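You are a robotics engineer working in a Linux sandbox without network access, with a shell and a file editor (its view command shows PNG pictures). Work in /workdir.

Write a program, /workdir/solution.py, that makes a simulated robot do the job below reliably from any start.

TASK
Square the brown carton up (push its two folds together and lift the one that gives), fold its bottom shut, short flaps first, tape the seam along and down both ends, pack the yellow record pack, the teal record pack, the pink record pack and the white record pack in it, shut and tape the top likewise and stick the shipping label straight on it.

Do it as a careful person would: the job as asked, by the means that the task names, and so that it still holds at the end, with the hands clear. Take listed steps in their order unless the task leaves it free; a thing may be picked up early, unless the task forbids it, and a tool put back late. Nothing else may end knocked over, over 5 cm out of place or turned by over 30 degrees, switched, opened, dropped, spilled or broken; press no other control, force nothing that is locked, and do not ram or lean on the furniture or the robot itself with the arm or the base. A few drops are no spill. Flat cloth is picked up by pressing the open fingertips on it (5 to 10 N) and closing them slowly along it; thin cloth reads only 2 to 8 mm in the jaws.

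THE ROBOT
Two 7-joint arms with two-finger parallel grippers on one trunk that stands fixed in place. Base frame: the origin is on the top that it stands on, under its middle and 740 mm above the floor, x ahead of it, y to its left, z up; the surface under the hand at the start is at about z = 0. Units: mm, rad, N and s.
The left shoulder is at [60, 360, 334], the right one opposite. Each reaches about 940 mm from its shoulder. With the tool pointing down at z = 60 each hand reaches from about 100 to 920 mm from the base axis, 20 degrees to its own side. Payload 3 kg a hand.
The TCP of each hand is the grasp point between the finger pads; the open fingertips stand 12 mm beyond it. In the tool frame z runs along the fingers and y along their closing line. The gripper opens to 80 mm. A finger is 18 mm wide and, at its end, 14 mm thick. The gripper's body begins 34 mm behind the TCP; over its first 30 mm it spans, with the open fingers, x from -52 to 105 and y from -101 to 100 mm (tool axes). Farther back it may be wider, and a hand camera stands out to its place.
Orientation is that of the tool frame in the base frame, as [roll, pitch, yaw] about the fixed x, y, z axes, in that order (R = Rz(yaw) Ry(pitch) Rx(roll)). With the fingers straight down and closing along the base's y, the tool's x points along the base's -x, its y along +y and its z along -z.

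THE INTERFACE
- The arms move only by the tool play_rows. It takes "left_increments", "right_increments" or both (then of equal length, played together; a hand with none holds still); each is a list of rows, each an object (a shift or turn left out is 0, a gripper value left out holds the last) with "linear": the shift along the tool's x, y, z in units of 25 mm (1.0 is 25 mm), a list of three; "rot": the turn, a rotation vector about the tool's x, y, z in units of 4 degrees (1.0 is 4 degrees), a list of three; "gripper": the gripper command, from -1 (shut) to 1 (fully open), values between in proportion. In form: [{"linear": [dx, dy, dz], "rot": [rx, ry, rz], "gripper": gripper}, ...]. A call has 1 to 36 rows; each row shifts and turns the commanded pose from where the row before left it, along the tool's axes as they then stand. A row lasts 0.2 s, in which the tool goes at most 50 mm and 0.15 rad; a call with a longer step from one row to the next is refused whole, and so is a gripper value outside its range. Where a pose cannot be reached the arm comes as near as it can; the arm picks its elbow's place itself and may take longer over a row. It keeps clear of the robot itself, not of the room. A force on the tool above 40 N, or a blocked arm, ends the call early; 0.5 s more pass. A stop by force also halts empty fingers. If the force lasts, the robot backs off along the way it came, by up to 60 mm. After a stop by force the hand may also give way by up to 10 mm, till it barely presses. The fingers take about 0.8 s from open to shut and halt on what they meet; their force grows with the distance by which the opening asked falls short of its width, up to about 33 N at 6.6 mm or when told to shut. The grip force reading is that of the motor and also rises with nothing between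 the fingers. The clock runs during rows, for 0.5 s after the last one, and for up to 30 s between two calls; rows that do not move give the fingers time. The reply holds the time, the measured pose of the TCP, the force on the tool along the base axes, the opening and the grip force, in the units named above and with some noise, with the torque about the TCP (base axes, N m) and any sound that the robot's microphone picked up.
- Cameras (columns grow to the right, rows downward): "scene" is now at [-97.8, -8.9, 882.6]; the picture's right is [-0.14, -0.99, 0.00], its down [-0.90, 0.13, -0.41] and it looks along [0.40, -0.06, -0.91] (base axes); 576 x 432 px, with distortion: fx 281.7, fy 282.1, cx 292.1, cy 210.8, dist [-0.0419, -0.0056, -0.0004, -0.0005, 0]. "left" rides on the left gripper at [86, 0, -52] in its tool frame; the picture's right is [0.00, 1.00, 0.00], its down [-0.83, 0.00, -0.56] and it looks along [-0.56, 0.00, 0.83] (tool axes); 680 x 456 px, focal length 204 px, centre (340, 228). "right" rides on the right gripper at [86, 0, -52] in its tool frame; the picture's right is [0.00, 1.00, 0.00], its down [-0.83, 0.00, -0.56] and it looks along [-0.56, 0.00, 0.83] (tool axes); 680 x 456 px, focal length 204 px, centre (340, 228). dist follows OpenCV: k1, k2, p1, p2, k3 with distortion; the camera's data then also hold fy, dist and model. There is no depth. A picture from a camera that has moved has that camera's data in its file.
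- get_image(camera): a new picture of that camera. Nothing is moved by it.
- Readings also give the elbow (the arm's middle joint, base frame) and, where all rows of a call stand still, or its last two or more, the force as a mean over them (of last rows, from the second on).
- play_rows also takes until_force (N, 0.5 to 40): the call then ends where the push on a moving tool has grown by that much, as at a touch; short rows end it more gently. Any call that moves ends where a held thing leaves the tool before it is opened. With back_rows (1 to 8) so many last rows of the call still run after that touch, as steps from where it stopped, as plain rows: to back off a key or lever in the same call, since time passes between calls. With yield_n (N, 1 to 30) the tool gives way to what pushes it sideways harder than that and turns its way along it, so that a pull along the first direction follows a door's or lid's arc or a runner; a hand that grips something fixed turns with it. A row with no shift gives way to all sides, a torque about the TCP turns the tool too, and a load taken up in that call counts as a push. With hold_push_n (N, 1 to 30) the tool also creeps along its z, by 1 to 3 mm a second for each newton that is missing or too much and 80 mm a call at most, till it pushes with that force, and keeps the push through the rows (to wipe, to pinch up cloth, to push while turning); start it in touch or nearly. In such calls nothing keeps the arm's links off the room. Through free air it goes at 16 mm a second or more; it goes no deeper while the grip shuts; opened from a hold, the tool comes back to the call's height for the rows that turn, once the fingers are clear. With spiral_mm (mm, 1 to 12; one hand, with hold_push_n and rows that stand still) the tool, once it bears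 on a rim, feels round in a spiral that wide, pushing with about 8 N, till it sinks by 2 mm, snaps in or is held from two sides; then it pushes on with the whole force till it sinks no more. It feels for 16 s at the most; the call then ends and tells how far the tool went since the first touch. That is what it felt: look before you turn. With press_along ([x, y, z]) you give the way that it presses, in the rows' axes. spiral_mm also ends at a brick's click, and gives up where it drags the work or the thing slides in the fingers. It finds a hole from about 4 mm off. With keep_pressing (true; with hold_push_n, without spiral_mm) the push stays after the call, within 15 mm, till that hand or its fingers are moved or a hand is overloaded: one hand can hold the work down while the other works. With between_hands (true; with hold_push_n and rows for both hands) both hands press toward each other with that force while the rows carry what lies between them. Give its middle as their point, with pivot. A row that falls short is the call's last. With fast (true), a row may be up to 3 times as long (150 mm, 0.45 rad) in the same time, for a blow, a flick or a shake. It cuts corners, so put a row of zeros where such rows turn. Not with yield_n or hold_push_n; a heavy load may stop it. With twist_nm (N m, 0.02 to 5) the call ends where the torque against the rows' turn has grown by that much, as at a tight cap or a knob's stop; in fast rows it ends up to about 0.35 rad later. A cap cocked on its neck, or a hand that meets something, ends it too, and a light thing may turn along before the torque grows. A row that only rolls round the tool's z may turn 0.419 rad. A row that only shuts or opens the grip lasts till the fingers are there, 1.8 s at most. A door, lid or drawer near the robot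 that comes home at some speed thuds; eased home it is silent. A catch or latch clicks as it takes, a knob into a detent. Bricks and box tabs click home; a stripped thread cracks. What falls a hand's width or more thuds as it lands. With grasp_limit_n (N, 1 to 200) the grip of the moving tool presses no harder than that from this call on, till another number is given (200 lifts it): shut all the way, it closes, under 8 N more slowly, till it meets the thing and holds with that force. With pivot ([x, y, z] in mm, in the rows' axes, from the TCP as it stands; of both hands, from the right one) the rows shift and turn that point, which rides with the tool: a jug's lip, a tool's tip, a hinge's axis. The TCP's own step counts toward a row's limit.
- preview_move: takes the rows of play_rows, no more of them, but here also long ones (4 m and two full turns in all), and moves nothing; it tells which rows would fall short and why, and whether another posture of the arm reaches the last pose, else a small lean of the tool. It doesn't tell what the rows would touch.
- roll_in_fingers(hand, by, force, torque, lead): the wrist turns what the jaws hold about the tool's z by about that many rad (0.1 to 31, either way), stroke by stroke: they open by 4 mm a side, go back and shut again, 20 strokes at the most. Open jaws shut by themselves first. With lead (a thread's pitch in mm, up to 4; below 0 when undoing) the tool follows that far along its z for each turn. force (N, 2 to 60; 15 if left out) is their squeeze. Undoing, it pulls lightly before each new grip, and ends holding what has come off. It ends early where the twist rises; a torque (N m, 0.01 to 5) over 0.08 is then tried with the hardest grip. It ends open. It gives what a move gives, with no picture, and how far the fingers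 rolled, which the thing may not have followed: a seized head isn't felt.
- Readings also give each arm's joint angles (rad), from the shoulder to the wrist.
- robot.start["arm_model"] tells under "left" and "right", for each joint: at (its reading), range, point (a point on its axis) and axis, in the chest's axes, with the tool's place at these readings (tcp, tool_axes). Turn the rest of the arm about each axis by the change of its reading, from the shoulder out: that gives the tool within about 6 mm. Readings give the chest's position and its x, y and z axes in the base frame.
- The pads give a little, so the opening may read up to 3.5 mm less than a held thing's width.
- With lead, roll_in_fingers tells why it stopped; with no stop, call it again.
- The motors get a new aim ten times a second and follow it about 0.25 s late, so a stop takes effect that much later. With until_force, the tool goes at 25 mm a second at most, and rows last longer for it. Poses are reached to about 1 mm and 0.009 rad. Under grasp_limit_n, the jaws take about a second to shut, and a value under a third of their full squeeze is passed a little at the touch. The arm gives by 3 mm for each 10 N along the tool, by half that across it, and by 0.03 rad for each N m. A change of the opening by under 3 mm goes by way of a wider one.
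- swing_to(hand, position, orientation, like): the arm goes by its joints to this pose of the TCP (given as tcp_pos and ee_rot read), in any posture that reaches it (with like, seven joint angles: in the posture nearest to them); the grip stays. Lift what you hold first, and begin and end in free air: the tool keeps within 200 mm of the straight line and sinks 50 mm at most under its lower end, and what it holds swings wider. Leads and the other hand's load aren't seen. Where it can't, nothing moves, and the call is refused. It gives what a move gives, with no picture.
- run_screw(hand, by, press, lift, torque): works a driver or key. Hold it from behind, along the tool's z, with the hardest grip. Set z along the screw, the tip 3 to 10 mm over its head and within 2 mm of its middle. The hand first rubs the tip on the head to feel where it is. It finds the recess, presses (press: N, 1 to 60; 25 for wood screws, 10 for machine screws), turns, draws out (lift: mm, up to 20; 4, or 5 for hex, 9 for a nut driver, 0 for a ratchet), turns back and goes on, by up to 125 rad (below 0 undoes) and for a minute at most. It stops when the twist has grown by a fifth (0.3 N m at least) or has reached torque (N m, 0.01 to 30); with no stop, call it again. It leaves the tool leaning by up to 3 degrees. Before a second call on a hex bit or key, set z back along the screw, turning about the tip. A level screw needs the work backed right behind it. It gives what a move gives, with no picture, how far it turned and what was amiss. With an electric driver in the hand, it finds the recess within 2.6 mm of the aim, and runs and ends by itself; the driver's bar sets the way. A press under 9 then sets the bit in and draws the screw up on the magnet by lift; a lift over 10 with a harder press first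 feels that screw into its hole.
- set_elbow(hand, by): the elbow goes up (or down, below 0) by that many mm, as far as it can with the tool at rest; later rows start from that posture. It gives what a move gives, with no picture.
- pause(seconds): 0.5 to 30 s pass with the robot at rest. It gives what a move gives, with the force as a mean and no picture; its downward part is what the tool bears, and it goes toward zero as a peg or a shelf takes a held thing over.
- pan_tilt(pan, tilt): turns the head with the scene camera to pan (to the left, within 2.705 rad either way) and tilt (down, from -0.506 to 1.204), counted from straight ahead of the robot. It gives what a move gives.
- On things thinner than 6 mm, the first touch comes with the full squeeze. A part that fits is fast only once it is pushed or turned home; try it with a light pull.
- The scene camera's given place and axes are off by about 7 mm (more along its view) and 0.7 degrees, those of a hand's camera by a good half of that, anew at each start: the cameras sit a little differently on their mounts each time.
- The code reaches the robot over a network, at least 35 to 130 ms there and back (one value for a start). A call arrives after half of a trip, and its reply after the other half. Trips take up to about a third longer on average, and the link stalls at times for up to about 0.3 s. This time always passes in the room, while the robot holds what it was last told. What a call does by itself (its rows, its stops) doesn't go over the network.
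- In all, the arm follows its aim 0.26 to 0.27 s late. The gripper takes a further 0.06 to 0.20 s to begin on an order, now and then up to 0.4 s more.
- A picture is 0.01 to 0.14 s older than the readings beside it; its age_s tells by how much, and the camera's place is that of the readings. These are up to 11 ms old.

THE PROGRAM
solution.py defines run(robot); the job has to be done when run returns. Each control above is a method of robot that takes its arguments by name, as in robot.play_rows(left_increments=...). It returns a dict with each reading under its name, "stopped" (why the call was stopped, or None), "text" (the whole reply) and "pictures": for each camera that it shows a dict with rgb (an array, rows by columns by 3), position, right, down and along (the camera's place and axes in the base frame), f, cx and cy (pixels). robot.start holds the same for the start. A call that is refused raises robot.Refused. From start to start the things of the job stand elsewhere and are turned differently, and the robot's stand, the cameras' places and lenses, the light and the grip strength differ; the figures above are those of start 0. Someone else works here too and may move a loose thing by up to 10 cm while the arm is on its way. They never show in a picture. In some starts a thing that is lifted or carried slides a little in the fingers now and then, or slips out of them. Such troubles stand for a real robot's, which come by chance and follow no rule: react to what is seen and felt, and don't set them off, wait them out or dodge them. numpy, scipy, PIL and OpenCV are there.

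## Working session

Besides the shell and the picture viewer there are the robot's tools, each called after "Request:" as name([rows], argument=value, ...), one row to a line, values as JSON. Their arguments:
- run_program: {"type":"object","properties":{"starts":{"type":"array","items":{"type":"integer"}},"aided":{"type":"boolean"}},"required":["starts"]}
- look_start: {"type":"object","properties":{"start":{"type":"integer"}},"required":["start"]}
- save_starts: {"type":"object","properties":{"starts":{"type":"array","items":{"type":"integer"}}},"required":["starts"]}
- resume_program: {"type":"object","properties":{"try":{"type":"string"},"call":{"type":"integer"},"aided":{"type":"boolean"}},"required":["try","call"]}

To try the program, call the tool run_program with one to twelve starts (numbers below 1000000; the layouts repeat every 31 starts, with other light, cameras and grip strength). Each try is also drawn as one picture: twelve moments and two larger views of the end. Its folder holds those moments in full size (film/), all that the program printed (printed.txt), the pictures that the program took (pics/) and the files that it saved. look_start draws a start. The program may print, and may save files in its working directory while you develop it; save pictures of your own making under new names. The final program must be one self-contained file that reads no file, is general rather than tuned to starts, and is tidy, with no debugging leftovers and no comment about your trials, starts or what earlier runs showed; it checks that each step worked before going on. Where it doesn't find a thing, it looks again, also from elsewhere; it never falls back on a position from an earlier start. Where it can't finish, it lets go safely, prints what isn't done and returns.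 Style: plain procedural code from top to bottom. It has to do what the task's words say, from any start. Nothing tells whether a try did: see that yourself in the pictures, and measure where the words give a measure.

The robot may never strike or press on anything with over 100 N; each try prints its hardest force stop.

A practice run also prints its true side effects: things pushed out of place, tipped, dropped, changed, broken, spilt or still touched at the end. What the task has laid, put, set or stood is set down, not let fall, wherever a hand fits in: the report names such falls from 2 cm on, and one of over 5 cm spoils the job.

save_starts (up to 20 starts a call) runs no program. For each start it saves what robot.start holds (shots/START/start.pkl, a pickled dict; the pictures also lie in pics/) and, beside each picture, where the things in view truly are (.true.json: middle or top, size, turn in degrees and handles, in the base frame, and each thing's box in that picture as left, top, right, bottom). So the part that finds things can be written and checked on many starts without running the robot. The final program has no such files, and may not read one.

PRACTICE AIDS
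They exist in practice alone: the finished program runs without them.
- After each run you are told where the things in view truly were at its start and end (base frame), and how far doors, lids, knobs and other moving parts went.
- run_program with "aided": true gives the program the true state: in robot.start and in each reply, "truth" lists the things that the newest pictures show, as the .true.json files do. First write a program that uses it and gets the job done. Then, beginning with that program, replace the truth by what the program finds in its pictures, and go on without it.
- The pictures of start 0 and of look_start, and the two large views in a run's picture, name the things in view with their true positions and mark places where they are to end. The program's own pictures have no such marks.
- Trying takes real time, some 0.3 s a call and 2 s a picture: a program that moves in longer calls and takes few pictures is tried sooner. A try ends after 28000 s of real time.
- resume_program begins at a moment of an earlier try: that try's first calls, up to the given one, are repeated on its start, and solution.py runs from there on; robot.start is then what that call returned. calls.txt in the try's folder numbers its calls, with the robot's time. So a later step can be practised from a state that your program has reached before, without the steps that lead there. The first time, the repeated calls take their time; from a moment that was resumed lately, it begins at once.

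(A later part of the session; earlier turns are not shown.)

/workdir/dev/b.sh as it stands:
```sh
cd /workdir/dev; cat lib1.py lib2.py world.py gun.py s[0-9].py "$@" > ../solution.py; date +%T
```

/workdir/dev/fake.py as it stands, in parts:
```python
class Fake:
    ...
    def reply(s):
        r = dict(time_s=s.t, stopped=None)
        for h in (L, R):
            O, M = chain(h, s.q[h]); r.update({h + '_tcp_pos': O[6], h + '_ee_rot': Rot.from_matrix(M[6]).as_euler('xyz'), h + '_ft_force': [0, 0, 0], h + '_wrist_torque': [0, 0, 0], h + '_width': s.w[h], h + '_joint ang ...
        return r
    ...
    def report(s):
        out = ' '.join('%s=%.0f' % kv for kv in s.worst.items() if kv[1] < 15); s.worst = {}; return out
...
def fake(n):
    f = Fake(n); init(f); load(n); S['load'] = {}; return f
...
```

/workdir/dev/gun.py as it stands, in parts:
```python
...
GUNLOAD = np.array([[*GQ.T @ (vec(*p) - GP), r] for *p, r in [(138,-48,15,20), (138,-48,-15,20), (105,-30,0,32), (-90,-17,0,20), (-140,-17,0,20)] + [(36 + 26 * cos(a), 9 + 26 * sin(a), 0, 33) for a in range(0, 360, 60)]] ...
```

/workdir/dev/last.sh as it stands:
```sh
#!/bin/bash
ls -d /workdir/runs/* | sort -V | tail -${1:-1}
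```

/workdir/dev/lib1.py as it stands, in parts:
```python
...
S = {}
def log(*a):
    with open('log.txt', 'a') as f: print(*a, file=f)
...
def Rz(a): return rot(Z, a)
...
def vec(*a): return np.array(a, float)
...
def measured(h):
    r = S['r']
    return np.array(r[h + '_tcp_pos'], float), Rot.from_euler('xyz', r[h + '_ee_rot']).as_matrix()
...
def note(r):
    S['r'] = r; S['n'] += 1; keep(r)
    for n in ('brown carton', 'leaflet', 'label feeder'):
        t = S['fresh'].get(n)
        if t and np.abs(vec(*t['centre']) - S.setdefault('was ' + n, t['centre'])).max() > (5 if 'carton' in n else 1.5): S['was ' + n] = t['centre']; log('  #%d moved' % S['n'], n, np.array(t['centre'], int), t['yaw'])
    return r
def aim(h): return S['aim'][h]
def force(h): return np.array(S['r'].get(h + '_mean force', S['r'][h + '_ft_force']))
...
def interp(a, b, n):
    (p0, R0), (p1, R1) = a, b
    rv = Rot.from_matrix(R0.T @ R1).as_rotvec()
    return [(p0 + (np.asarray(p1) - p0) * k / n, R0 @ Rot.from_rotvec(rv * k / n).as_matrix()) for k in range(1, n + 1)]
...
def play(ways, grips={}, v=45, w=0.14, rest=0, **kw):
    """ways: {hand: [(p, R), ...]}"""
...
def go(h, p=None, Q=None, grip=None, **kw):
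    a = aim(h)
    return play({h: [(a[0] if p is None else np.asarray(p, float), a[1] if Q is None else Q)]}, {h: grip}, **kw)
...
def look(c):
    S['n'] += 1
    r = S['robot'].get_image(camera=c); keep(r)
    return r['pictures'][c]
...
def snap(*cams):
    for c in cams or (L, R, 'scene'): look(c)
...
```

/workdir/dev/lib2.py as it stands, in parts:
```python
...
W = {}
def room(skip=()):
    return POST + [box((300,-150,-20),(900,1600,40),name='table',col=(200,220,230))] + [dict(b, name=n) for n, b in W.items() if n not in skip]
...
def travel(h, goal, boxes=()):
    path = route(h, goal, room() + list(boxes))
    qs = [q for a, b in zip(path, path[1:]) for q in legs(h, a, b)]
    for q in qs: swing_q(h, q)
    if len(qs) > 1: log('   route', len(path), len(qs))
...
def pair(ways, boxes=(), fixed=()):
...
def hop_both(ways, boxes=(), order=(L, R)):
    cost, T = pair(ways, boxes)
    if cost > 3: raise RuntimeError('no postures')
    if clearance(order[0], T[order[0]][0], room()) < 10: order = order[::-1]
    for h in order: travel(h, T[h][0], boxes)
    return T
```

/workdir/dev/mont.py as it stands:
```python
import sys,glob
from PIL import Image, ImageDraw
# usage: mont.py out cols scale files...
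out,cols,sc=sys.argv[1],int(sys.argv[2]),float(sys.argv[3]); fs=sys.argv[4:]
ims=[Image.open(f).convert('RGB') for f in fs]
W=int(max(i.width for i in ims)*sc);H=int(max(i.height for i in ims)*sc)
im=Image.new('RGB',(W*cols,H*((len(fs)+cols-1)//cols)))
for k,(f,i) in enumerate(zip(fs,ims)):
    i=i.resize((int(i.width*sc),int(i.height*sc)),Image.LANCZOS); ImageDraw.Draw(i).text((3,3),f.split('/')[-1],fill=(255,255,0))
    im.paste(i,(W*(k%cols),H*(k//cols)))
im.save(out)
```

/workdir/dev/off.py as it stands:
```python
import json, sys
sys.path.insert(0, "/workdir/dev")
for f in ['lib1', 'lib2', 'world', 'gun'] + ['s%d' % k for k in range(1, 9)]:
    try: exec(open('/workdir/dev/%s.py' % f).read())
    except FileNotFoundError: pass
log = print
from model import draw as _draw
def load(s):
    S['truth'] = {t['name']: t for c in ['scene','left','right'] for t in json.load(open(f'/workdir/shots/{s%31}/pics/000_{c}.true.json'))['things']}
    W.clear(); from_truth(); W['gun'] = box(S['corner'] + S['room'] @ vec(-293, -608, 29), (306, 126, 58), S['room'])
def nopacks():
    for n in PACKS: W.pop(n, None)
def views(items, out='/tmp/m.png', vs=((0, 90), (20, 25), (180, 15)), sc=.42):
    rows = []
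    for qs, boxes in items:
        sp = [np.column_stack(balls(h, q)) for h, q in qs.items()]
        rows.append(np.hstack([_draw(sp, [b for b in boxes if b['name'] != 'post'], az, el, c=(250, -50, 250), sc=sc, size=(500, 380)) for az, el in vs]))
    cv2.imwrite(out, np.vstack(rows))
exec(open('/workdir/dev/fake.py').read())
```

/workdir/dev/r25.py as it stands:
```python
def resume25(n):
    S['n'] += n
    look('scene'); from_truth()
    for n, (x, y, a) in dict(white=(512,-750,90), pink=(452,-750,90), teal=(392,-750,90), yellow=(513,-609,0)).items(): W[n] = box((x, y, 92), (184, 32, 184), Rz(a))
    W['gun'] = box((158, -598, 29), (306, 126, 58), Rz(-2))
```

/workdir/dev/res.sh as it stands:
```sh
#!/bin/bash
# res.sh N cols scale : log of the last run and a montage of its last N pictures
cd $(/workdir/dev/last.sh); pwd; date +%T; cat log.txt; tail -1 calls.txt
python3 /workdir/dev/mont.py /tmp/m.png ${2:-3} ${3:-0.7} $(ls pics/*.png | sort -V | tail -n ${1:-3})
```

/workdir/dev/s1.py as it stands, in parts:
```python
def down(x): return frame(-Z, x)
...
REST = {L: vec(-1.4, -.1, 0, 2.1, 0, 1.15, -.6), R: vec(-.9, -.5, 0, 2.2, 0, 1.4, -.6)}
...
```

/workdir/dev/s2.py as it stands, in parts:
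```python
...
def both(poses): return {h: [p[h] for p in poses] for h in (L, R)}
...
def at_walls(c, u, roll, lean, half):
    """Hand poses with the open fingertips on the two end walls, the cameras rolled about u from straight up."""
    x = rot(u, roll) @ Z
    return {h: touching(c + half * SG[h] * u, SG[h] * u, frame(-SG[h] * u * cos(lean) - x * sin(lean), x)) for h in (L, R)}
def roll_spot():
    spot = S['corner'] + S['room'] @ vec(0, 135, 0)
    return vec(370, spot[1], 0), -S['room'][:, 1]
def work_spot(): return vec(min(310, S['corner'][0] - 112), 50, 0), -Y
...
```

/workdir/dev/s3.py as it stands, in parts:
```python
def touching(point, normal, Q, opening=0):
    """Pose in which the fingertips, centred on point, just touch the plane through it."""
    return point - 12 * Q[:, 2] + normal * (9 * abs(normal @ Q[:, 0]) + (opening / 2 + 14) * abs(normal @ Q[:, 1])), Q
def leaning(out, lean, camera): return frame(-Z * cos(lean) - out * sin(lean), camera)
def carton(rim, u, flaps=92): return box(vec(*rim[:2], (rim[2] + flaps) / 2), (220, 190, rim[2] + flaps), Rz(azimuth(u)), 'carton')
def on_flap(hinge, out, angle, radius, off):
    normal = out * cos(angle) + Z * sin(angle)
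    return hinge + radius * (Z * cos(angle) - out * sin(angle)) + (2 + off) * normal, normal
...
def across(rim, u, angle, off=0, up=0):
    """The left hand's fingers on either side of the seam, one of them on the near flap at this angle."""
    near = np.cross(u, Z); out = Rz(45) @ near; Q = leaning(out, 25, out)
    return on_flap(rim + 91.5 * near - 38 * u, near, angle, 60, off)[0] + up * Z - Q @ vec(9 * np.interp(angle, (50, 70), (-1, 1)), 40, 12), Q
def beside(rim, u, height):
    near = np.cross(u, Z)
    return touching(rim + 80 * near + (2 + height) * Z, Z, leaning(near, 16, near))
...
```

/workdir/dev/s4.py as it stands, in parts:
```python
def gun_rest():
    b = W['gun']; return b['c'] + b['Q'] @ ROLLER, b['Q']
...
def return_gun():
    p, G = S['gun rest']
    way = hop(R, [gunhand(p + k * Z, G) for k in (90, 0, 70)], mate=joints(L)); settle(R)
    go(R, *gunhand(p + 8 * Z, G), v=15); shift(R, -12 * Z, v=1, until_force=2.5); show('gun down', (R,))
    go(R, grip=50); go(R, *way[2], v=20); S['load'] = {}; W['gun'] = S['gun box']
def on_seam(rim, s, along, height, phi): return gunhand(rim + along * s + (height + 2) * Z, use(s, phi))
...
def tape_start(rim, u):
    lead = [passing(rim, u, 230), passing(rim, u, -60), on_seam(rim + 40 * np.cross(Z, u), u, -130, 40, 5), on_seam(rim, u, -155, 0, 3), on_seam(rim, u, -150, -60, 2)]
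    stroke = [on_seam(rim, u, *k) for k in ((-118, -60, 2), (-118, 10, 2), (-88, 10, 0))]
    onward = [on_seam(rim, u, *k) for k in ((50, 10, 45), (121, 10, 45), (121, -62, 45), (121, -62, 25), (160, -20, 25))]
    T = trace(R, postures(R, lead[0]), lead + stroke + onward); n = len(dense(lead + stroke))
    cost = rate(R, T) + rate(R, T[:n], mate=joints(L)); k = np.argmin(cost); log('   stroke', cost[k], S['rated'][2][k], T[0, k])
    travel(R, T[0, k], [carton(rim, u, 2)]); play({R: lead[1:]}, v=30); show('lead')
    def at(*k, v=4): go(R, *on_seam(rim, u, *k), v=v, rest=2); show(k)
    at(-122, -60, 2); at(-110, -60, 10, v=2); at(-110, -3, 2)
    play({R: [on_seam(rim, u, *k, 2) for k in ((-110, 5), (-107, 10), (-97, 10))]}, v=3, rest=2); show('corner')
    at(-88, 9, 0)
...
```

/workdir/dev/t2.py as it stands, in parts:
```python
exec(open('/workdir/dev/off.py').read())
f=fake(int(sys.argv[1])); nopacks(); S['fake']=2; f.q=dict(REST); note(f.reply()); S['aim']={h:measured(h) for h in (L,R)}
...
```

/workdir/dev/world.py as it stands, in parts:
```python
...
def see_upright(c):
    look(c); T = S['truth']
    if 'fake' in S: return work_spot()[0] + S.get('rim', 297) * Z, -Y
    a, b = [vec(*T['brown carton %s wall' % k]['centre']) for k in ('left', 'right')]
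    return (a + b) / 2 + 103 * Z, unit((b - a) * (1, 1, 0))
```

```bash
cd /workdir/dev; ./res.sh 4 2 1
```

```text
/workdir/runs/046_start25
15:25:43
  #151 {'heard': 'rip, rip, rip, rip, rip'}
#152 (110, 7, 47) t=330 bB=90 fB=90 rB=90 rw=89 gun [ 278 -123  442] y80 t90
    r [277 -166 458] e[-0.9 -0.4 2.1] F[-0.6 -2.5 1.2] w22
      roller 111.68466375813563 8.279878225680363 [-150.  -20.  -30.]
#153 (119, 5, 47) t=332 gun [ 276 -131  438] y79 t90
    r [276 -174 454] e[-0.3 0.2 0.6] F[0. 0.1 -4. ] w22
      roller 118.940145997877 5.566578211475985 [-270.   40.  -30.]
#154 (123, -2, 47) t=334 gun [ 276 -136  433] y79 t90
    r [275 -179 449] e[-0.4 -0.9 1.9] F[0.3 0. -4.1] w22
      roller 124.02042303677716 -0.13342178852394682 [-250.  -20.   30.]
#155 (122, -10, 47) t=336 gun [ 276 -134  424] y79 t90
    r [276 -177 440] e[0.3 -0.4 1.2] F[0. -0.6 -4.2] w22
      roller 122.69077433466268 -9.053894368770102 [-330.   60.  -20.]
  #156 {'heard': 'rip'}
#156 (117, -12, 47) t=337 gun [ 276 -130  421] y79 t90
    r [276 -173 438] e[-0.8 -1. 1.6] F[-0.9 -4.5 -3.5] w22
      roller 121.77080070514822 -13.014425748385861 [-960.  150.  -50.]
  #157 {'heard': 'rip'}
#157 (117, -35, 47) t=339 gun [ 276 -130  398] y80 t90
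    r [276 -173 415] e[-0.5 -0.8 1.4] F[-0.8 -4.3 -4.1] w22
      roller 121.35198710754706 -36.089498752134546 [-910.  130.  -40.]
  #158 {'heard': 'rip'}
#158 (117, -62, 47) t=342 gun [ 276 -130  371] y79 t90
    r [276 -173 388] e[-0.5 -0.7 1.7] F[-0.8 -4.8 -3.9] w22
      roller 121.0286328087563 -62.63969672500161 [-900.  160.  -10.]
  #161 {'heard': 'snap'}
#161 (117, -62, 42) t=344 gun [ 279 -119  377] y79 t90
    r [279 -160 397] e[-0.2 -1.5 1.6] F[-1.2 -4.9 -3.3] w22
      roller 121.6356860203454 -62.30895465123024 [-880.  160.  -60.]
#162 (117, -62, 38) t=346 gun [ 282 -111  381] y80 t90
    r [282 -150 405] e[1. -2.7 2.6] F[-1.2 -10.6 1.3] w22
      roller 122.16281273102953 -60.83334213158449 [-940.   40.  -40.]
#163 (117, -62, 34) t=348 fT=2 gun [ 283 -102  385] y80 t90
    r [284 -140 412] e[0.8 -3.4 4.3] F[-0.6 -15.1 5.5] w22
      roller 124.42747411004306 -59.49311823691369 [-1200.    70.    50.]
#164 (117, -62, 30) t=350 gun [285 -94 389] y80 t90
    r [286 -129 418] e[0.8 -4.5 5.6] F[-1.7 -18.2 11.6] w22
      roller 125.68953191403828 -57.86238746523958 [-1140.   180.   110.]
#167 (135, -62, 30) t=352 gun [ 282 -105  386] y79 t90
    r [283 -142 414] e[0.4 0.3 1.4] F[-0.1 -0.3 -3.9] w22
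      roller 134.81204690374636 -60.660502717743384 [-210.   20.    0.]
169 352.8 s get_image
```

View /tmp/m.png

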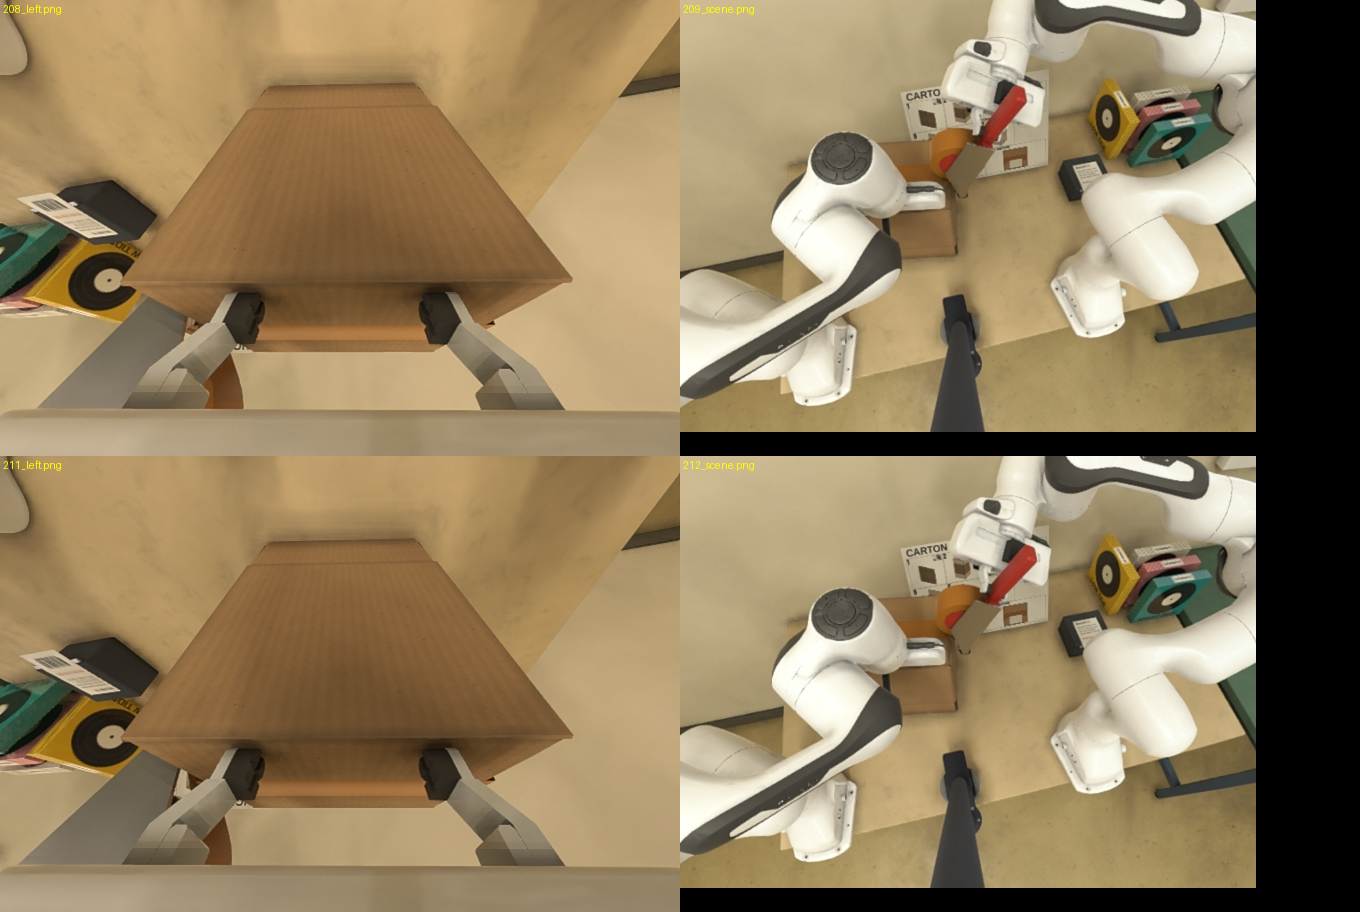

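```bash
cd /workdir/dev
python3 - <<'EOF'
s=open('s4.py').read()
i=s.index("    at(-122, -60, 2)")
s=s[:i]+'''    at(-122, -60, 2); at(-110, -60, 2, v=2); at(-110, -3, 2)
    play({R: [on_seam(rim, u, *k, 2) for k in ((-110, 5), (-107, 10), (-97, 10))]}, v=3, rest=2); show('corner')
    at(-88, 9, 0)
def tape_along(rim, u):
    def at(*ks, v=4): play({R: [on_seam(rim, u, *k) for k in ks]}, v=v, rest=2); show(ks[-1])
    play({L: [across(rim, u, 90, 12), beside(rim, u, 12)]}, v=10); show('free'); go(L, *beside(rim, u, -4), v=3, rest=2); show('held')
    at((-20, 8, 22), v=10); at((70, 7, 51), (105, 7, 51), v=10)
    at((113, 7, 51), (122, 5, 51), (126, -2, 51), (124, -10, 51), (116, -12, 51), (116, -62, 51)); at((116, -62, 41), v=3)
    at((135, -60, 45), (170, 0, 45), v=15)
'''
s=s.replace("((50, 10, 45), (121, 10, 45), (121, -62, 45), (121, -62, 25), (160, -20, 25))","((70, 10, 51), (121, 10, 51), (121, -62, 51), (121, -62, 41), (170, 0, 45))")
open('s4.py','w').write(s)
EOF
cat > s5.py <<'EOF'
def turn_over():
    rim, u = see_upright('scene'); c = rim - 123 * Z; spot, w = roll_spot(); goal, end = work_spot()
    way = [(c, u, 90, -15), (c + 15 * Z, u, 90, -15), (vec(c[0], spot[1], 220), w, 90, -15)] + [(spot + 220 * Z, w, a, 0) for a in range(90, -91, -30)]
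    way += [(vec(goal[0], spot[1], 160), end, -90, 15), (goal + 137 * Z, end, -90, 15), (goal + 125 * Z, end, -90, 15)]
    plan = both([at_walls(*way[0], 170), at_walls(*way[0], 128)] + [at_walls(*k, 109) for k in way] + [at_walls(*way[-1], 150)])
    hop_both(plan, [carton(rim, u, 2)]); snap(L, R)
    play(both([at_walls(*way[0], 128)]), {L: 80, R: 80}, rest=1); show('near')
    half = 106
    play(both([at_walls(*way[0], half)]), v=3, rest=2); show('pinch')
    play(both([at_walls(*k, half) for k in way[1:-1]]), v=25, w=.1, rest=2); show('rolled', q=True)
    play(both([at_walls(*way[-1], half)]), v=3, rest=2); show('down')
    play(both([at_walls(*way[-1], 150)]), v=8); show('open')
def at_long(rim, u, angle, off=0, up=0):
    """Hand poses with the shut fingertips on the inside of the long flaps, these being bent outward by angle."""
    poses = {}
    for h, out in ((L, np.cross(u, Z)), (R, np.cross(Z, u))):
        Q = down(out); point = on_flap(rim + 91.5 * out, -out, angle, 74, off)[0]
        poses[h] = point + up * Z - Q @ vec(np.interp(angle, (80, 100), (9, -9)), 0, 12), Q
    return poses
def splay():
    rim, u = see_upright('scene')
    way = [at_long(rim, u, 0, 10, 60), at_long(rim, u, 0, 10)] + [at_long(rim, u, a) for a in range(0, 131, 10)]
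    hop_both(both(way), [carton(rim, u)])
    play(both(way[:1]), {L: 0, R: 0}, rest=4); play(both(way[1:2]), v=10); show('in')
    for a, b in ((2, 6), (6, 9), (9, 11), (11, 13), (13, 14), (14, 15), (15, 16)):
        play(both(way[a:b]), v=6, rest=2); show(b)
        if max(force(L)[2], force(R)[2]) > 12: break
    snap('scene')
    play(both(way[b - 2:b - 7:-1]), v=8); play({h: [(aim(h)[0] + 90 * Z, aim(h)[1])] for h in (L, R)}); show('up'); snap()
EOF
cat > t3.py <<'EOF'
exec(open('/workdir/dev/off.py').read())
f=fake(int(sys.argv[1])); nopacks(); S['fake']=2; f.q=dict(REST); note(f.reply()); S['aim']={h:measured(h) for h in (L,R)}
def show(*a,**k):
    r=f.report()
    if r: print(a[0], r)
rim,u=see_upright('scene')
try:
    turn_over(); q1=dict(f.q); S['rim']=208; rim,u=see_upright('scene'); splay()
    views([(q,room()+[carton(rim,u,0)]) for q in (q1,f.hist[-3][0])])
except RuntimeError as e:
    print(e); views([(f.q,room()+[carton(rim,u,0)])])
EOF
export OMP_NUM_THREADS=1; python3 t3.py 7 & python3 t3.py 25; wait
```

```text
   pair cost 0.10 (0.05 0.05) gap 285 [-0.1  0.2 -0.1  2.7  1.1  1.7 -1.4] [-0.1  0.2  0.2  2.8  1.4  1.6 -1.4]
   pair cost 0.33 (0.14 0.08) gap 22 [ 0.3 -0.8  0.7  2.6  0.5  1.3  0.6] [-0.5  1.2  1.9  2.  -1.1  1.7 -1.5]
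   route 4 3
   route 4 4
13 l:post=11
14 liml=15 l:post=12
15 liml=14 l:post=14
16 liml=14
up liml=14 l:post=12
   pair cost 0.13 (0.06 0.07) gap 285 [-0.2  0.2 -0.   2.8  1.   1.7 -1.4] [-0.5  0.2  0.6  2.8  1.4  1.5 -1.4]
   pair cost 0.52 (0.34 0.11) gap 27 [ 0.4 -0.8  0.6  2.6  0.5  1.3  0.7] [-0.5  1.2  1.9  2.1 -1.1  1.7 -1.4]
   route 3 2
   route 4 3
9 l:post=11
11 l:post=6
13 liml=14 l:post=5
14 liml=13 l:post=5 r:leaflet=13
15 liml=12 l:post=5 r:leaflet=11
16 liml=12 l:post=5 r:leaflet=11
up liml=12 l:post=5 r:leaflet=11
```

```bash
cd /workdir/dev; python3 - <<'EOF'
s=open('s5.py').read()
a=s.index("    poses = {}"); b=s.index("def splay")
s=s[:a]+'''    sides = {L: np.cross(u, Z), R: np.cross(Z, u)}
    return {h: touching(*on_flap(rim + 91.5 * out + up * Z, -out, angle, 74, off), down(Rz(S.get('yaw', {L: -30, R: 30})[h]) @ out)) for h, out in sides.items()}
'''+s[b:]
open('s5.py','w').write(s)
EOF
cat > opt6.py <<'EOF'
exec(open('/workdir/dev/off.py').read())
f=fake(int(sys.argv[1])); nopacks(); S['fake']=2; S['rim']=208; rim,u=see_upright('scene')
for a,b in ((-30,30),(-30,-30),(-30,0),(-60,-60),(-90,-90),(30,-30),(-30,90), (-30, 180)):
    S['yaw']={L:a,R:b}; print(sys.argv[1],a,b,end='')
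    pair(both([at_long(rim, u, 0, 10, 60), at_long(rim, u, 0, 10)] + [at_long(rim, u, a) for a in range(0, 131, 20)]), [carton(rim,u)])
EOF
export OMP_NUM_THREADS=1; python3 opt6.py 7 > /tmp/a & python3 opt6.py 25; wait; cat /tmp/a
```

```text
25 -30 30   pair cost 1.18 (0.09 0.09) gap -0 [ 0.3 -0.8  0.7  2.6  0.5  1.3  0.1] [-0.5  1.2  1.9  2.  -1.1  1.7 -2. ]
25 -30 -30   pair cost 4.39 (0.09 0.07) gap -14 [ 0.3 -0.8  0.7  2.6  0.5  1.3  0.1] [-0.7  0.6  1.8  2.1 -0.6  1.3 -1.2]
25 -30 0   pair cost 0.74 (0.09 0.08) gap 6 [ 0.3 -0.8  0.7  2.6  0.5  1.3  0.1] [-0.5  1.2  1.9  2.  -1.1  1.7 -1.5]
25 -60 -60   pair cost 4.60 (0.08 0.07) gap -15 [ 0.4 -0.7  0.6  2.6  0.4  1.2 -0.3] [-0.7  0.6  1.8  2.1 -0.6  1.3 -0.7]
25 -90 -90   pair cost 37.99 (0.08 0.07) gap -36 [ 0.4 -0.7  0.6  2.6  0.4  1.2 -0.9] [-0.9  0.4  1.9  2.1 -0.4  1.2 -0.4]
25 30 -30   pair cost 1.20 (0.12 0.07) gap -0 [ 0.3 -0.8  0.6  2.6  0.5  1.3  1.2] [-0.5  1.1  1.9  2.1 -1.   1.6 -1. ]
25 -30 90   pair cost 4.62 (0.09 0.10) gap -15 [ 0.3 -0.8  0.7  2.6  0.5  1.3  0.1] [-0.6  0.9  1.8  2.1 -0.8  1.4 -3.2]
25 -30 180   pair cost 7.48 (0.09 0.09) gap -20 [ 0.3 -0.8  0.7  2.6  0.5  1.3  0.1] [-0.7  0.6  1.8  2.1 -0.6  1.3  1.4]
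7 -30 30   pair cost 1.22 (0.13 0.09) gap -0 [ 0.5 -0.8  0.5  2.6  0.4  1.2  0.3] [-0.5  1.2  2.   2.1 -1.1  1.7 -1.9]
7 -30 -30   pair cost 4.43 (0.13 0.07) gap -14 [ 0.5 -0.8  0.5  2.6  0.4  1.2  0.3] [-0.7  0.6  1.9  2.2 -0.6  1.3 -1.2]
7 -30 0   pair cost 0.78 (0.13 0.08) gap 6 [ 0.5 -0.8  0.5  2.6  0.4  1.2  0.3] [-0.6  0.9  1.9  2.1 -0.9  1.5 -1.5]
7 -60 -60   pair cost 5.92 (1.40 0.07) gap -15 [ 0.5 -0.7  0.5  2.6  0.4  1.2 -0.3] [-0.7  0.6  1.9  2.2 -0.6  1.3 -0.6]
7 -90 -90   pair cost 38.18 (0.27 0.07) gap -36 [-0.7  1.3  2.2  2.5 -0.9  1.7  0.4] [-0.7  0.7  1.9  2.2 -0.6  1.3 -0.1]
7 30 -30   pair cost 22.76 (21.69 0.07) gap -0 [ 0.4 -0.8  0.6  2.6  0.5  1.3  1.2] [-0.7  0.8  1.9  2.1 -0.7  1.4 -1.1]
7 -30 90   pair cost 4.66 (0.13 0.10) gap -15 [ 0.5 -0.8  0.5  2.6  0.4  1.2  0.3] [-0.6  0.8  1.9  2.1 -0.8  1.4 -3.2]
7 -30 180   pair cost 7.51 (0.13 0.09) gap -20 [ 0.5 -0.8  0.5  2.6  0.4  1.2  0.3] [-0.7  0.6  1.9  2.1 -0.6  1.3  1.4]
```

```bash
cd /workdir/dev; python3 - <<'EOF'
s=open('s5.py').read()
s=s.replace("rim + 91.5 * out + up * Z, -out, angle, 74, off), down(Rz(S.get('yaw', {L: -30, R: 30})[h]) @ out))","rim + 91.5 * out - 20 * u + up * Z, -out, angle, 74 - angle / 10, off), leaning(out, max(6 - angle / 10, -3), out))")
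open('s5.py','w').write(s)
EOF
export OMP_NUM_THREADS=1; python3 t3.py 7 >/tmp/a & python3 t3.py 25; wait; cat /tmp/a
cat > e1.py <<'EOF'
def main(robot):
    resume25(169); S['gun'] = 1
    rim, u = vec(311.5, 53, 297), Rz(-100.52) @ X
    S['aim'][L] = beside(rim, u, -4); S['aim'][R] = on_seam(rim, u, 135, -62, 30)
    S['gun rest'] = gun_rest(); S['gun box'] = W.pop('gun'); S['load'] = {R: GUNLOAD}
    go(R, *on_seam(rim, u, 170, 0, 45)); go(L, *beside(rim - 60 * u, u, 70)); show('free')
    W['carton'] = carton(rim, u, 2); travel(L, REST[L]); snap('scene'); return_gun(); del W['carton']; S['gun'] = 0
    turn_over(); splay()
EOF
./b.sh r25.py e1.py
```

```text
   pair cost 0.10 (0.05 0.05) gap 285 [-0.1  0.2 -0.1  2.7  1.1  1.7 -1.4] [-0.1  0.2  0.2  2.8  1.4  1.6 -1.4]
   pair cost 0.20 (0.11 0.07) gap 38 [ 0.1 -1.   0.8  2.6  0.6  1.3  0.5] [-0.5  0.9  1.8  2.  -0.8  1.5 -1.6]
   route 4 3
   route 4 4
13 liml=15
14 liml=14
15 liml=14
16 liml=14
up liml=14
   pair cost 0.13 (0.06 0.07) gap 285 [-0.2  0.2 -0.   2.8  1.   1.7 -1.4] [-0.5  0.2  0.6  2.8  1.4  1.5 -1.4]
   pair cost 0.24 (0.15 0.07) gap 44 [ 0.2 -1.1  0.8  2.7  0.6  1.3  0.6] [-0.5  0.9  1.8  2.  -0.8  1.5 -1.6]
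   route 4 3
   route 6 5
11 liml=15
13 liml=13
14 liml=12
15 liml=12
16 liml=12
up liml=12
15:29:12
```

Request:
resume_program(try="046_start25", call=169, aided=true)

```text
start 25: the program ran to its end; ended at 391 s after 27 calls; force stops 0; side effects: none; picture: runs/047_start25/film.png
truly, at the start (base frame, mm): yellow record pack middle [139.0, 155.0, 92.0], turned -88.0 degrees; brown carton inside top [117.0, -90.0, 94.0], turned -90.0 degrees; teal record pack middle [219.0, 159.0, 92.0], turned -91.0 degrees; pink record pack middle [299.0, 155.0, 92.0], turned -90.0 degrees; white record pack middle [379.0, 159.0, 92.0], turned -92.0 degrees; shipping label middle [324.0, -470.0, 75.0], turned -90.0 degrees; leaflet middle [540.0, -180.0, 133.0], turned -90.0 degrees; brown carton back top flap middle [363.0, -270.0, 12.0], turned to 0.0 degrees (shut 90.0, open 0.0); brown carton front top flap middle [363.0, -90.0, 2.0], turned to 0.0 degrees (shut 90.0, open 0.0); brown carton left top flap middle [359.0, -75.0, 9.0], turned to 0.0 degrees (shut 90.0, open 0.0); label feeder middle [350.0, -470.0, 38.0], turned -90.0 degrees; brown carton back wall middle [214.0, -270.0, 12.0], turned to 178.0 degrees (shut 90.0, open 0.0)
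truly, at the end (base frame, mm): brown carton middle [221.0, 73.0, 194.0], turned -100.0 degrees; yellow record pack middle [513.0, -609.0, 92.0], turned 180.0 degrees; brown carton inside top [312.0, 57.0, 291.0], turned -100.0 degrees; teal record pack middle [391.0, -750.0, 92.0], turned 90.0 degrees; pink record pack middle [452.0, -748.0, 92.0], turned 90.0 degrees; white record pack middle [512.0, -751.0, 92.0], turned -90.0 degrees; shipping label middle [324.0, -470.0, 75.0], turned -90.0 degrees; red tape gun middle [159.0, -598.0, 29.0], turned -2.0 degrees; label feeder middle [350.0, -470.0, 38.0], turned -90.0 degrees
truly, parts that move: brown carton back top flap turns from 90 (shut) to 0 (open) degrees: 0 at the start, 0 to 0 on the way, 0 at the end; brown carton front top flap turns from 90 (shut) to 0 (open) degrees: 0 at the start, 0 to 1.9 on the way, 1.8 at the end; brown carton left top flap turns from 90 (shut) to 0 (open) degrees: 0 at the start, 0 to 0 on the way, 0 at the end; brown carton back wall turns from 90 (shut) to 0 (open) degrees: 178 at the start, 90.5 to 178 on the way, 90.5 at the end; brown carton front bottom flap turns from 90 (shut) to 0 (open) degrees: 90.3 at the start, 90.1 to 90.3 on the way, 90.1 at the end; brown carton right bottom flap turns from 90 (shut) to 0 (open) degrees: 90 at the start, 89.8 to 90 on the way, 89.8 at the end; brown carton back bottom flap turns from 90 (shut) to 0 (open) degrees: 90.3 at the start, 90.1 to 90.3 on the way, 90.1 at the end; brown carton right wall turns from 90 (shut) to 0 (open) degrees: 89.4 at the start, 89.4 to 89.5 on the way, 89.5 at the end
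```

```bash
cd /workdir/dev; ./res.sh 9 3 0.8
```

```text
/workdir/runs/047_start25
15:31:36
#172 free t=355 bB=90 fB=90 fT=2 rB=90 rw=90 gun [ 269 -176  436] y79 t90
    l [241 128 382] e[0.9 0.7 -1. ] F[0.9 -0.1 0.9] w80 r [269 -219 454] e[0.7 0.1 1.2] F[-1.1 0.3 -4.7] w22
   route 2 2
   choose right cost 0.26 hand 50 table lim 0.10 env 135 own 88 in -86 0.0 -0.8 -1.7 2.6 2.7 -0.5 -1.3 -> 0.1 -0.8 -1.8 2.6 2.7 -0.4 -1.3
   refused it found no way there; nothing moved [-0.28, -1.1, 0.25, 2.24, -0.6, 1.55, -2.14]
   refused it found no way there; nothing moved [-0.28, -1.1, 0.25, 2.24, -0.6, 1.55, -2.14]
   swing missed [0.56, 0.09, -0.15, -0.05, -0.28, 0.3, 0.27]
   swing missed [0.56, 0.09, -0.15, -0.05, -0.28, 0.3, 0.27]
   swing missed [0.56, 0.09, -0.15, -0.05, -0.28, 0.3, 0.27]
   refused it found no way there; nothing moved [0.02, -0.77, -1.72, 2.65, 2.72, -0.47, -1.3]
   refused it found no way there; nothing moved [-0.34, -0.46, -1.21, 2.58, 2.28, -0.29, -1.67]
   route 6 7
#189 gun down t=388 gun [ 159 -598   29] y-2 t0
    r [116 -614 37] e[0.8 -0.3 -0.1] F[-0.1 0.6 -4.3] w22
Traceback (most recent call last):
  File "solution.py", line 136, in run
    try: main(robot)
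         ~~~~^^^^^^^
  File "solution.py", line 610, in main
    turn_over(); splay()
    ~~~~~~~~~^^
  File "solution.py", line 573, in turn_over
    rim, u = see_upright('scene'); c = rim - 123 * Z; spot, w = roll_spot(); goal, end = work_spot()
             ~~~~~~~~~~~^^^^^^^^^
  File "solution.py", line 351, in see_upright
    a, b = [vec(*T['brown carton %s wall' % k]['centre']) for k in ('left', 'right')]
                 ~^^^^^^^^^^^^^^^^^^^^^^^^^^^^
KeyError: 'brown carton left wall'

192 390.7 s get_image
```

View /tmp/m.png

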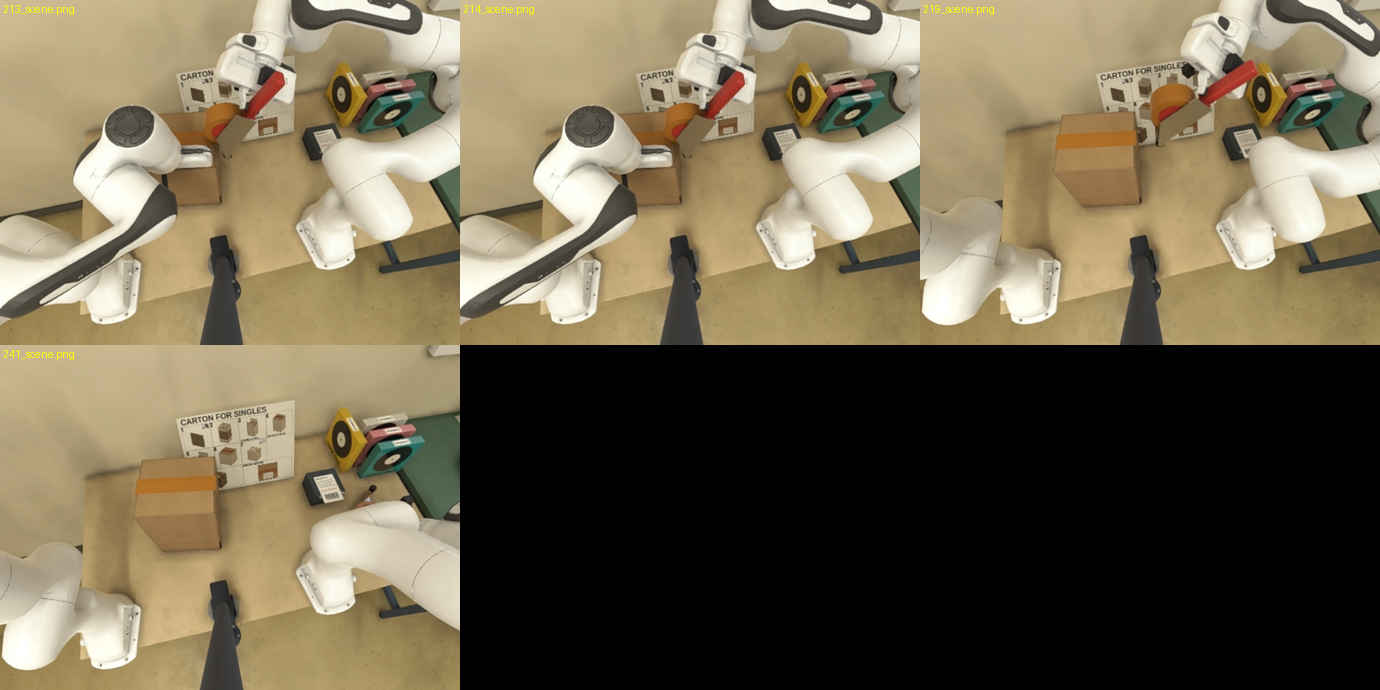

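```bash
cd /workdir/dev; python3 - <<'EOF'
s=open('world.py').read()
a=s.index("    a, b = [vec")
s=s[:a]+'''    t = T['brown carton inside']; u = Rz(t['yaw']) @ X
    return vec(*t['top'][:2], 297 if t['top'][2] > 250 else 208), u * np.sign(-u[1])
'''
open('world.py','w').write(s)
EOF
cat > e1.py <<'EOF'
def main(robot):
    resume25(192)
    turn_over(); look('scene'); log(S['truth']['brown carton inside'], S['truth']['brown carton']); splay()
EOF
./b.sh r25.py e1.py
```

```text
15:31:46
```

Request:
resume_program(try="047_start25", call=192, aided=true)

```text
start 25: the program ran to its end; ended at 425 s after 17 calls; force stops 0; side effects: none; picture: runs/048_start25/film.png
truly, at the start (base frame, mm): yellow record pack middle [139.0, 155.0, 92.0], turned -88.0 degrees; brown carton inside top [117.0, -90.0, 94.0], turned -90.0 degrees; teal record pack middle [219.0, 159.0, 92.0], turned -91.0 degrees; pink record pack middle [299.0, 155.0, 92.0], turned -90.0 degrees; white record pack middle [379.0, 159.0, 92.0], turned -92.0 degrees; shipping label middle [324.0, -470.0, 75.0], turned -90.0 degrees; leaflet middle [540.0, -180.0, 133.0], turned -90.0 degrees; brown carton back top flap middle [363.0, -270.0, 12.0], turned to 0.0 degrees (shut 90.0, open 0.0); brown carton front top flap middle [363.0, -90.0, 2.0], turned to 0.0 degrees (shut 90.0, open 0.0); brown carton left top flap middle [359.0, -75.0, 9.0], turned to 0.0 degrees (shut 90.0, open 0.0); label feeder middle [350.0, -470.0, 38.0], turned -90.0 degrees; brown carton back wall middle [214.0, -270.0, 12.0], turned to 178.0 degrees (shut 90.0, open 0.0)
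truly, at the end (base frame, mm): brown carton middle [401.0, 50.0, 105.0], turned -90.0 degrees; yellow record pack middle [513.0, -609.0, 92.0], turned 180.0 degrees; teal record pack middle [391.0, -750.0, 92.0], turned 90.0 degrees; pink record pack middle [452.0, -748.0, 92.0], turned 90.0 degrees; shipping label middle [324.0, -470.0, 75.0], turned -90.0 degrees; brown carton left wall middle [310.0, 157.0, 105.0], turned to 89.5 degrees (shut 90.0, open 0.0); brown carton right wall middle [308.0, -56.0, 105.0], turned to 89.5 degrees (shut 90.0, open 0.0); brown carton left top flap middle [310.0, 157.0, 250.0], turned to 0.0 degrees (shut 90.0, open 0.0); brown carton right top flap middle [309.0, -56.0, 250.0], turned to -0.0 degrees (shut 90.0, open 0.0); brown carton left bottom flap middle [310.0, 112.0, 6.0], turned to 89.7 degrees (shut 90.0, open 0.0); brown carton right bottom flap middle [308.0, -11.0, 6.0], turned to 89.7 degrees (shut 90.0, open 0.0); brown carton back wall middle [217.0, 51.0, 105.0], turned to 90.5 degrees (shut 90.0, open 0.0); brown carton front bottom flap middle [355.0, 51.0, 2.0], turned to 90.0 degrees (shut 90.0, open 0.0); brown carton front top flap middle [400.0, 50.0, 254.0], turned to 1.2 degrees (shut 90.0, open 0.0); brown carton back top flap middle [218.0, 51.0, 254.0], turned to 0.4 degrees (shut 90.0, open 0.0); leaflet middle [543.0, -179.0, 133.0], turned -91.0 degrees
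truly, parts that move: brown carton back top flap turns from 90 (shut) to 0 (open) degrees: 0 at the start, 0 to 0.4 on the way, 0.4 at the end; brown carton front top flap turns from 90 (shut) to 0 (open) degrees: 0 at the start, 0 to 1.9 on the way, 1.2 at the end; brown carton left top flap turns from 90 (shut) to 0 (open) degrees: 0 at the start, 0 to 0 on the way, 0 at the end; brown carton back wall turns from 90 (shut) to 0 (open) degrees: 178 at the start, 90.5 to 178 on the way, 90.5 at the end; brown carton front bottom flap turns from 90 (shut) to 0 (open) degrees: 90.1 at the start, 90 to 90.1 on the way, 90 at the end; brown carton right bottom flap turns from 90 (shut) to 0 (open) degrees: 89.9 at the start, 89.7 to 89.9 on the way, 89.7 at the end; brown carton back bottom flap turns from 90 (shut) to 0 (open) degrees: 90.1 at the start, 90 to 90.1 on the way, 90 at the end; brown carton right wall turns from 90 (shut) to 0 (open) degrees: 89.5 at the start, 89.5 to 89.5 on the way, 89.5 at the end
```

```bash
cd /workdir/dev; ./res.sh 9 3 0.8
```

```text
/workdir/runs/048_start25
15:33:50
   pair cost 0.20 (0.04 0.16) gap 285 [-0.2  0.3 -0.   2.5  1.   1.7 -1.3] [-1.2  0.4  1.2  2.9  1.5  1.2 -1.5]
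   route 4 4
#202 near t=406 bB=90 bw=90 fB=90 lB=90 lw=90 rB=90 rw=90
    l [340 196 176] e[0.5 -0.1 1.8] F[-0.4 0.3 -1.2] w80 r [288 -84 174] e[-2.2 -0.2 -0.3] F[0.1 0.6 0.3] w80
#203 pinch t=408 
    l [336 178 174] e[0.3 3.2 0.3] F[1.1 9.3 1.4] w80 r [294 -64 174] e[0.2 -2.2 -0.5] F[-1.6 -9.2 3.1] w80
  #204 moved brown carton [449 166 269] -90.0
  #205 moved brown carton [402  51 115] -90.0
#205 rolled t=421 
    l [313 173 137] e[0.2 3.4 -0.4] F[0.5 10. -1.5] w80 q -0.10 0.36 0.04 2.71 1.25 1.58 1.65 r [315 -72 137] e[1.6 -2.1 0.1] F[-0.2 -11.1 -0.3] w80 q -1.02 0.96 1.12 2.71 1.11 0.77 1.83
  #206 moved brown carton [401  50 105] -91.0
#206 down t=423 
    l [314 173 125] e[0.8 3.4 0.2] F[-1. 9.2 2.5] w80 r [313 -72 126] e[0.3 -2.3 0.6] F[-1.5 -9.8 4.8] w79
#207 open t=424 
    l [314 214 125] e[0.7 -0. 0. ] F[0.3 0.1 -0.2] w80 r [312 -114 125] e[-0.7 0.4 -0.2] F[0.1 -0.4 -0.8] w80
{'name': 'brown carton inside', 'top': [452.0, 167.0, 135.0], 'size': [198.0, 168.0], 'yaw': -90.0} {'name': 'brown carton', 'centre': [401.0, 50.0, 105.0], 'size': [210.0, 206.0, 4.0], 'yaw': -90.0, 'tilt': 90, 'foot_top_z': [2.0, 208.0]}
   pair cost 11264599838.36 (0.12 11264599838.04) gap 16 [ 1.8 -1.3 -0.9  2.5 -1.   1.7  1.4] [ 0.2  1.2  1.7  1.  -1.2  1.9 -1.8]
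ABORT no postures
209 424.6 s get_image
```

View /tmp/m.png

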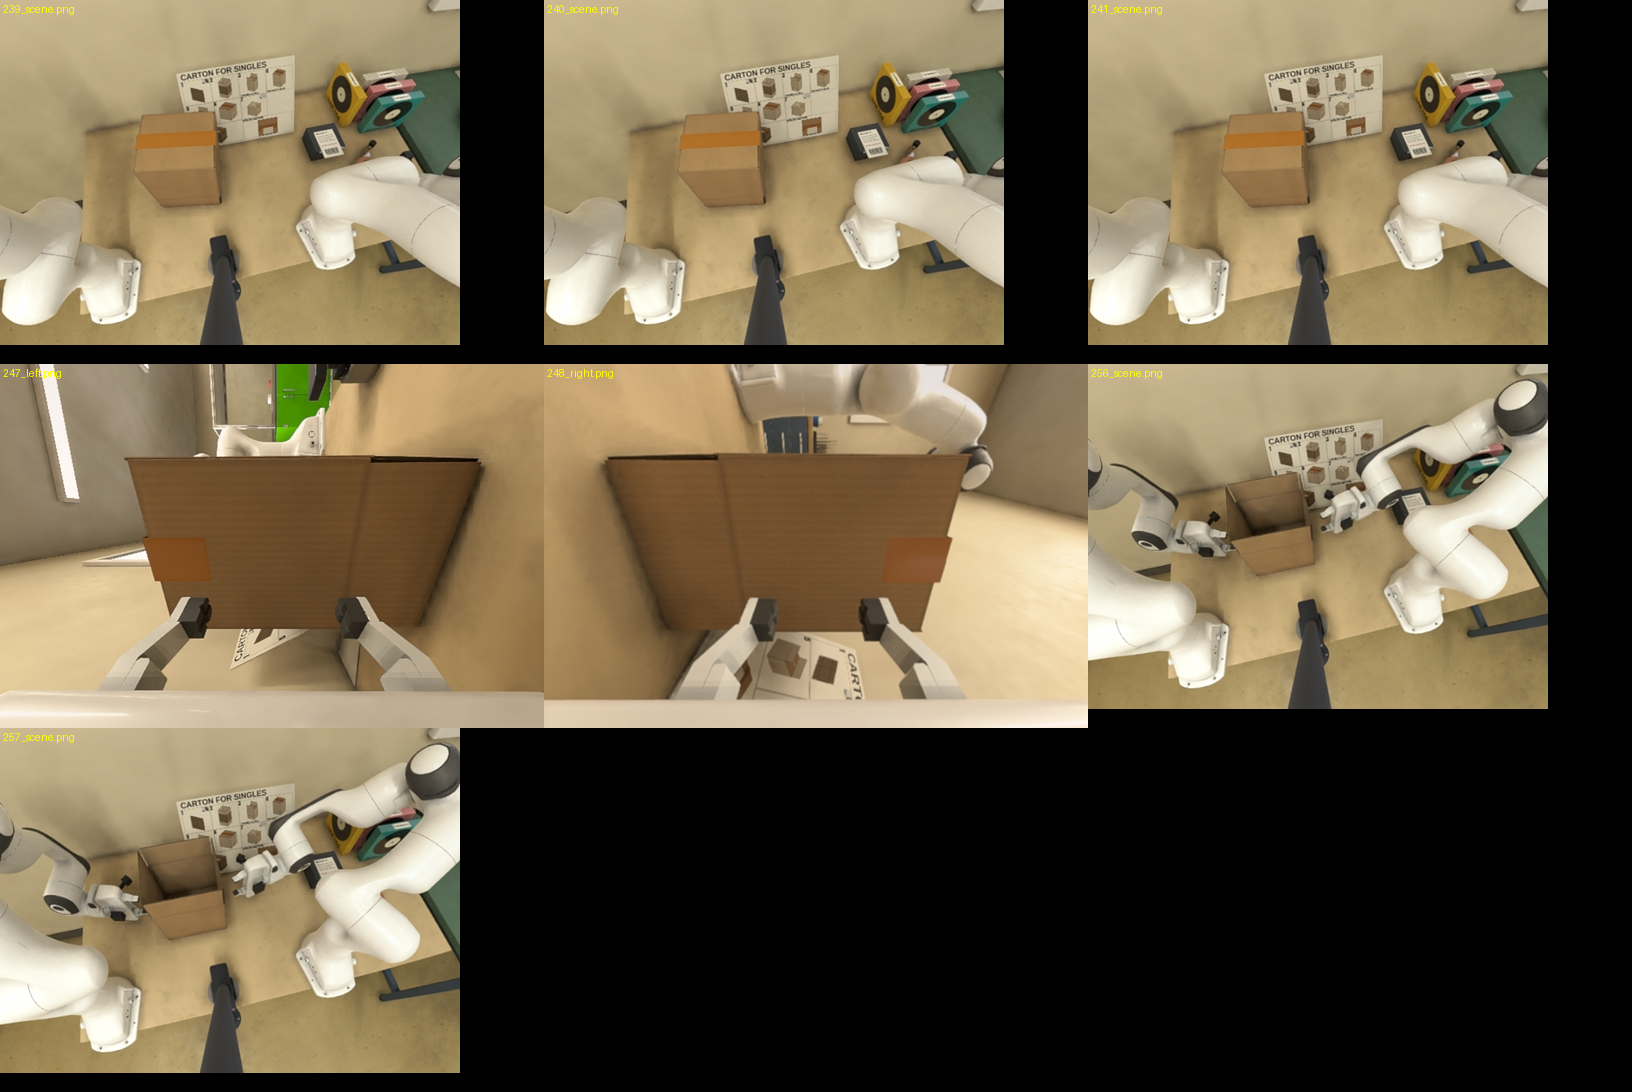

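```bash
cd /workdir/dev; python3 - <<'EOF'
s=open('world.py').read()
a=s.index("    t = T['brown carton inside']; u = Rz")
s=s[:a]+'''    t = T['brown carton']; u = Rz(t['yaw']) @ X; u = u * np.sign(-u[1]); up = t['centre'][2] > 150
    return vec(*t['centre'][:2], 297 if up else 208) + (91.5 if up else -91.5) * np.cross(Z, u), u
'''
open('world.py','w').write(s)
EOF
cat > e1.py <<'EOF'
def main(robot):
    resume25(207)
    splay()
EOF
./b.sh r25.py e1.py
```

```text
15:34:00
```

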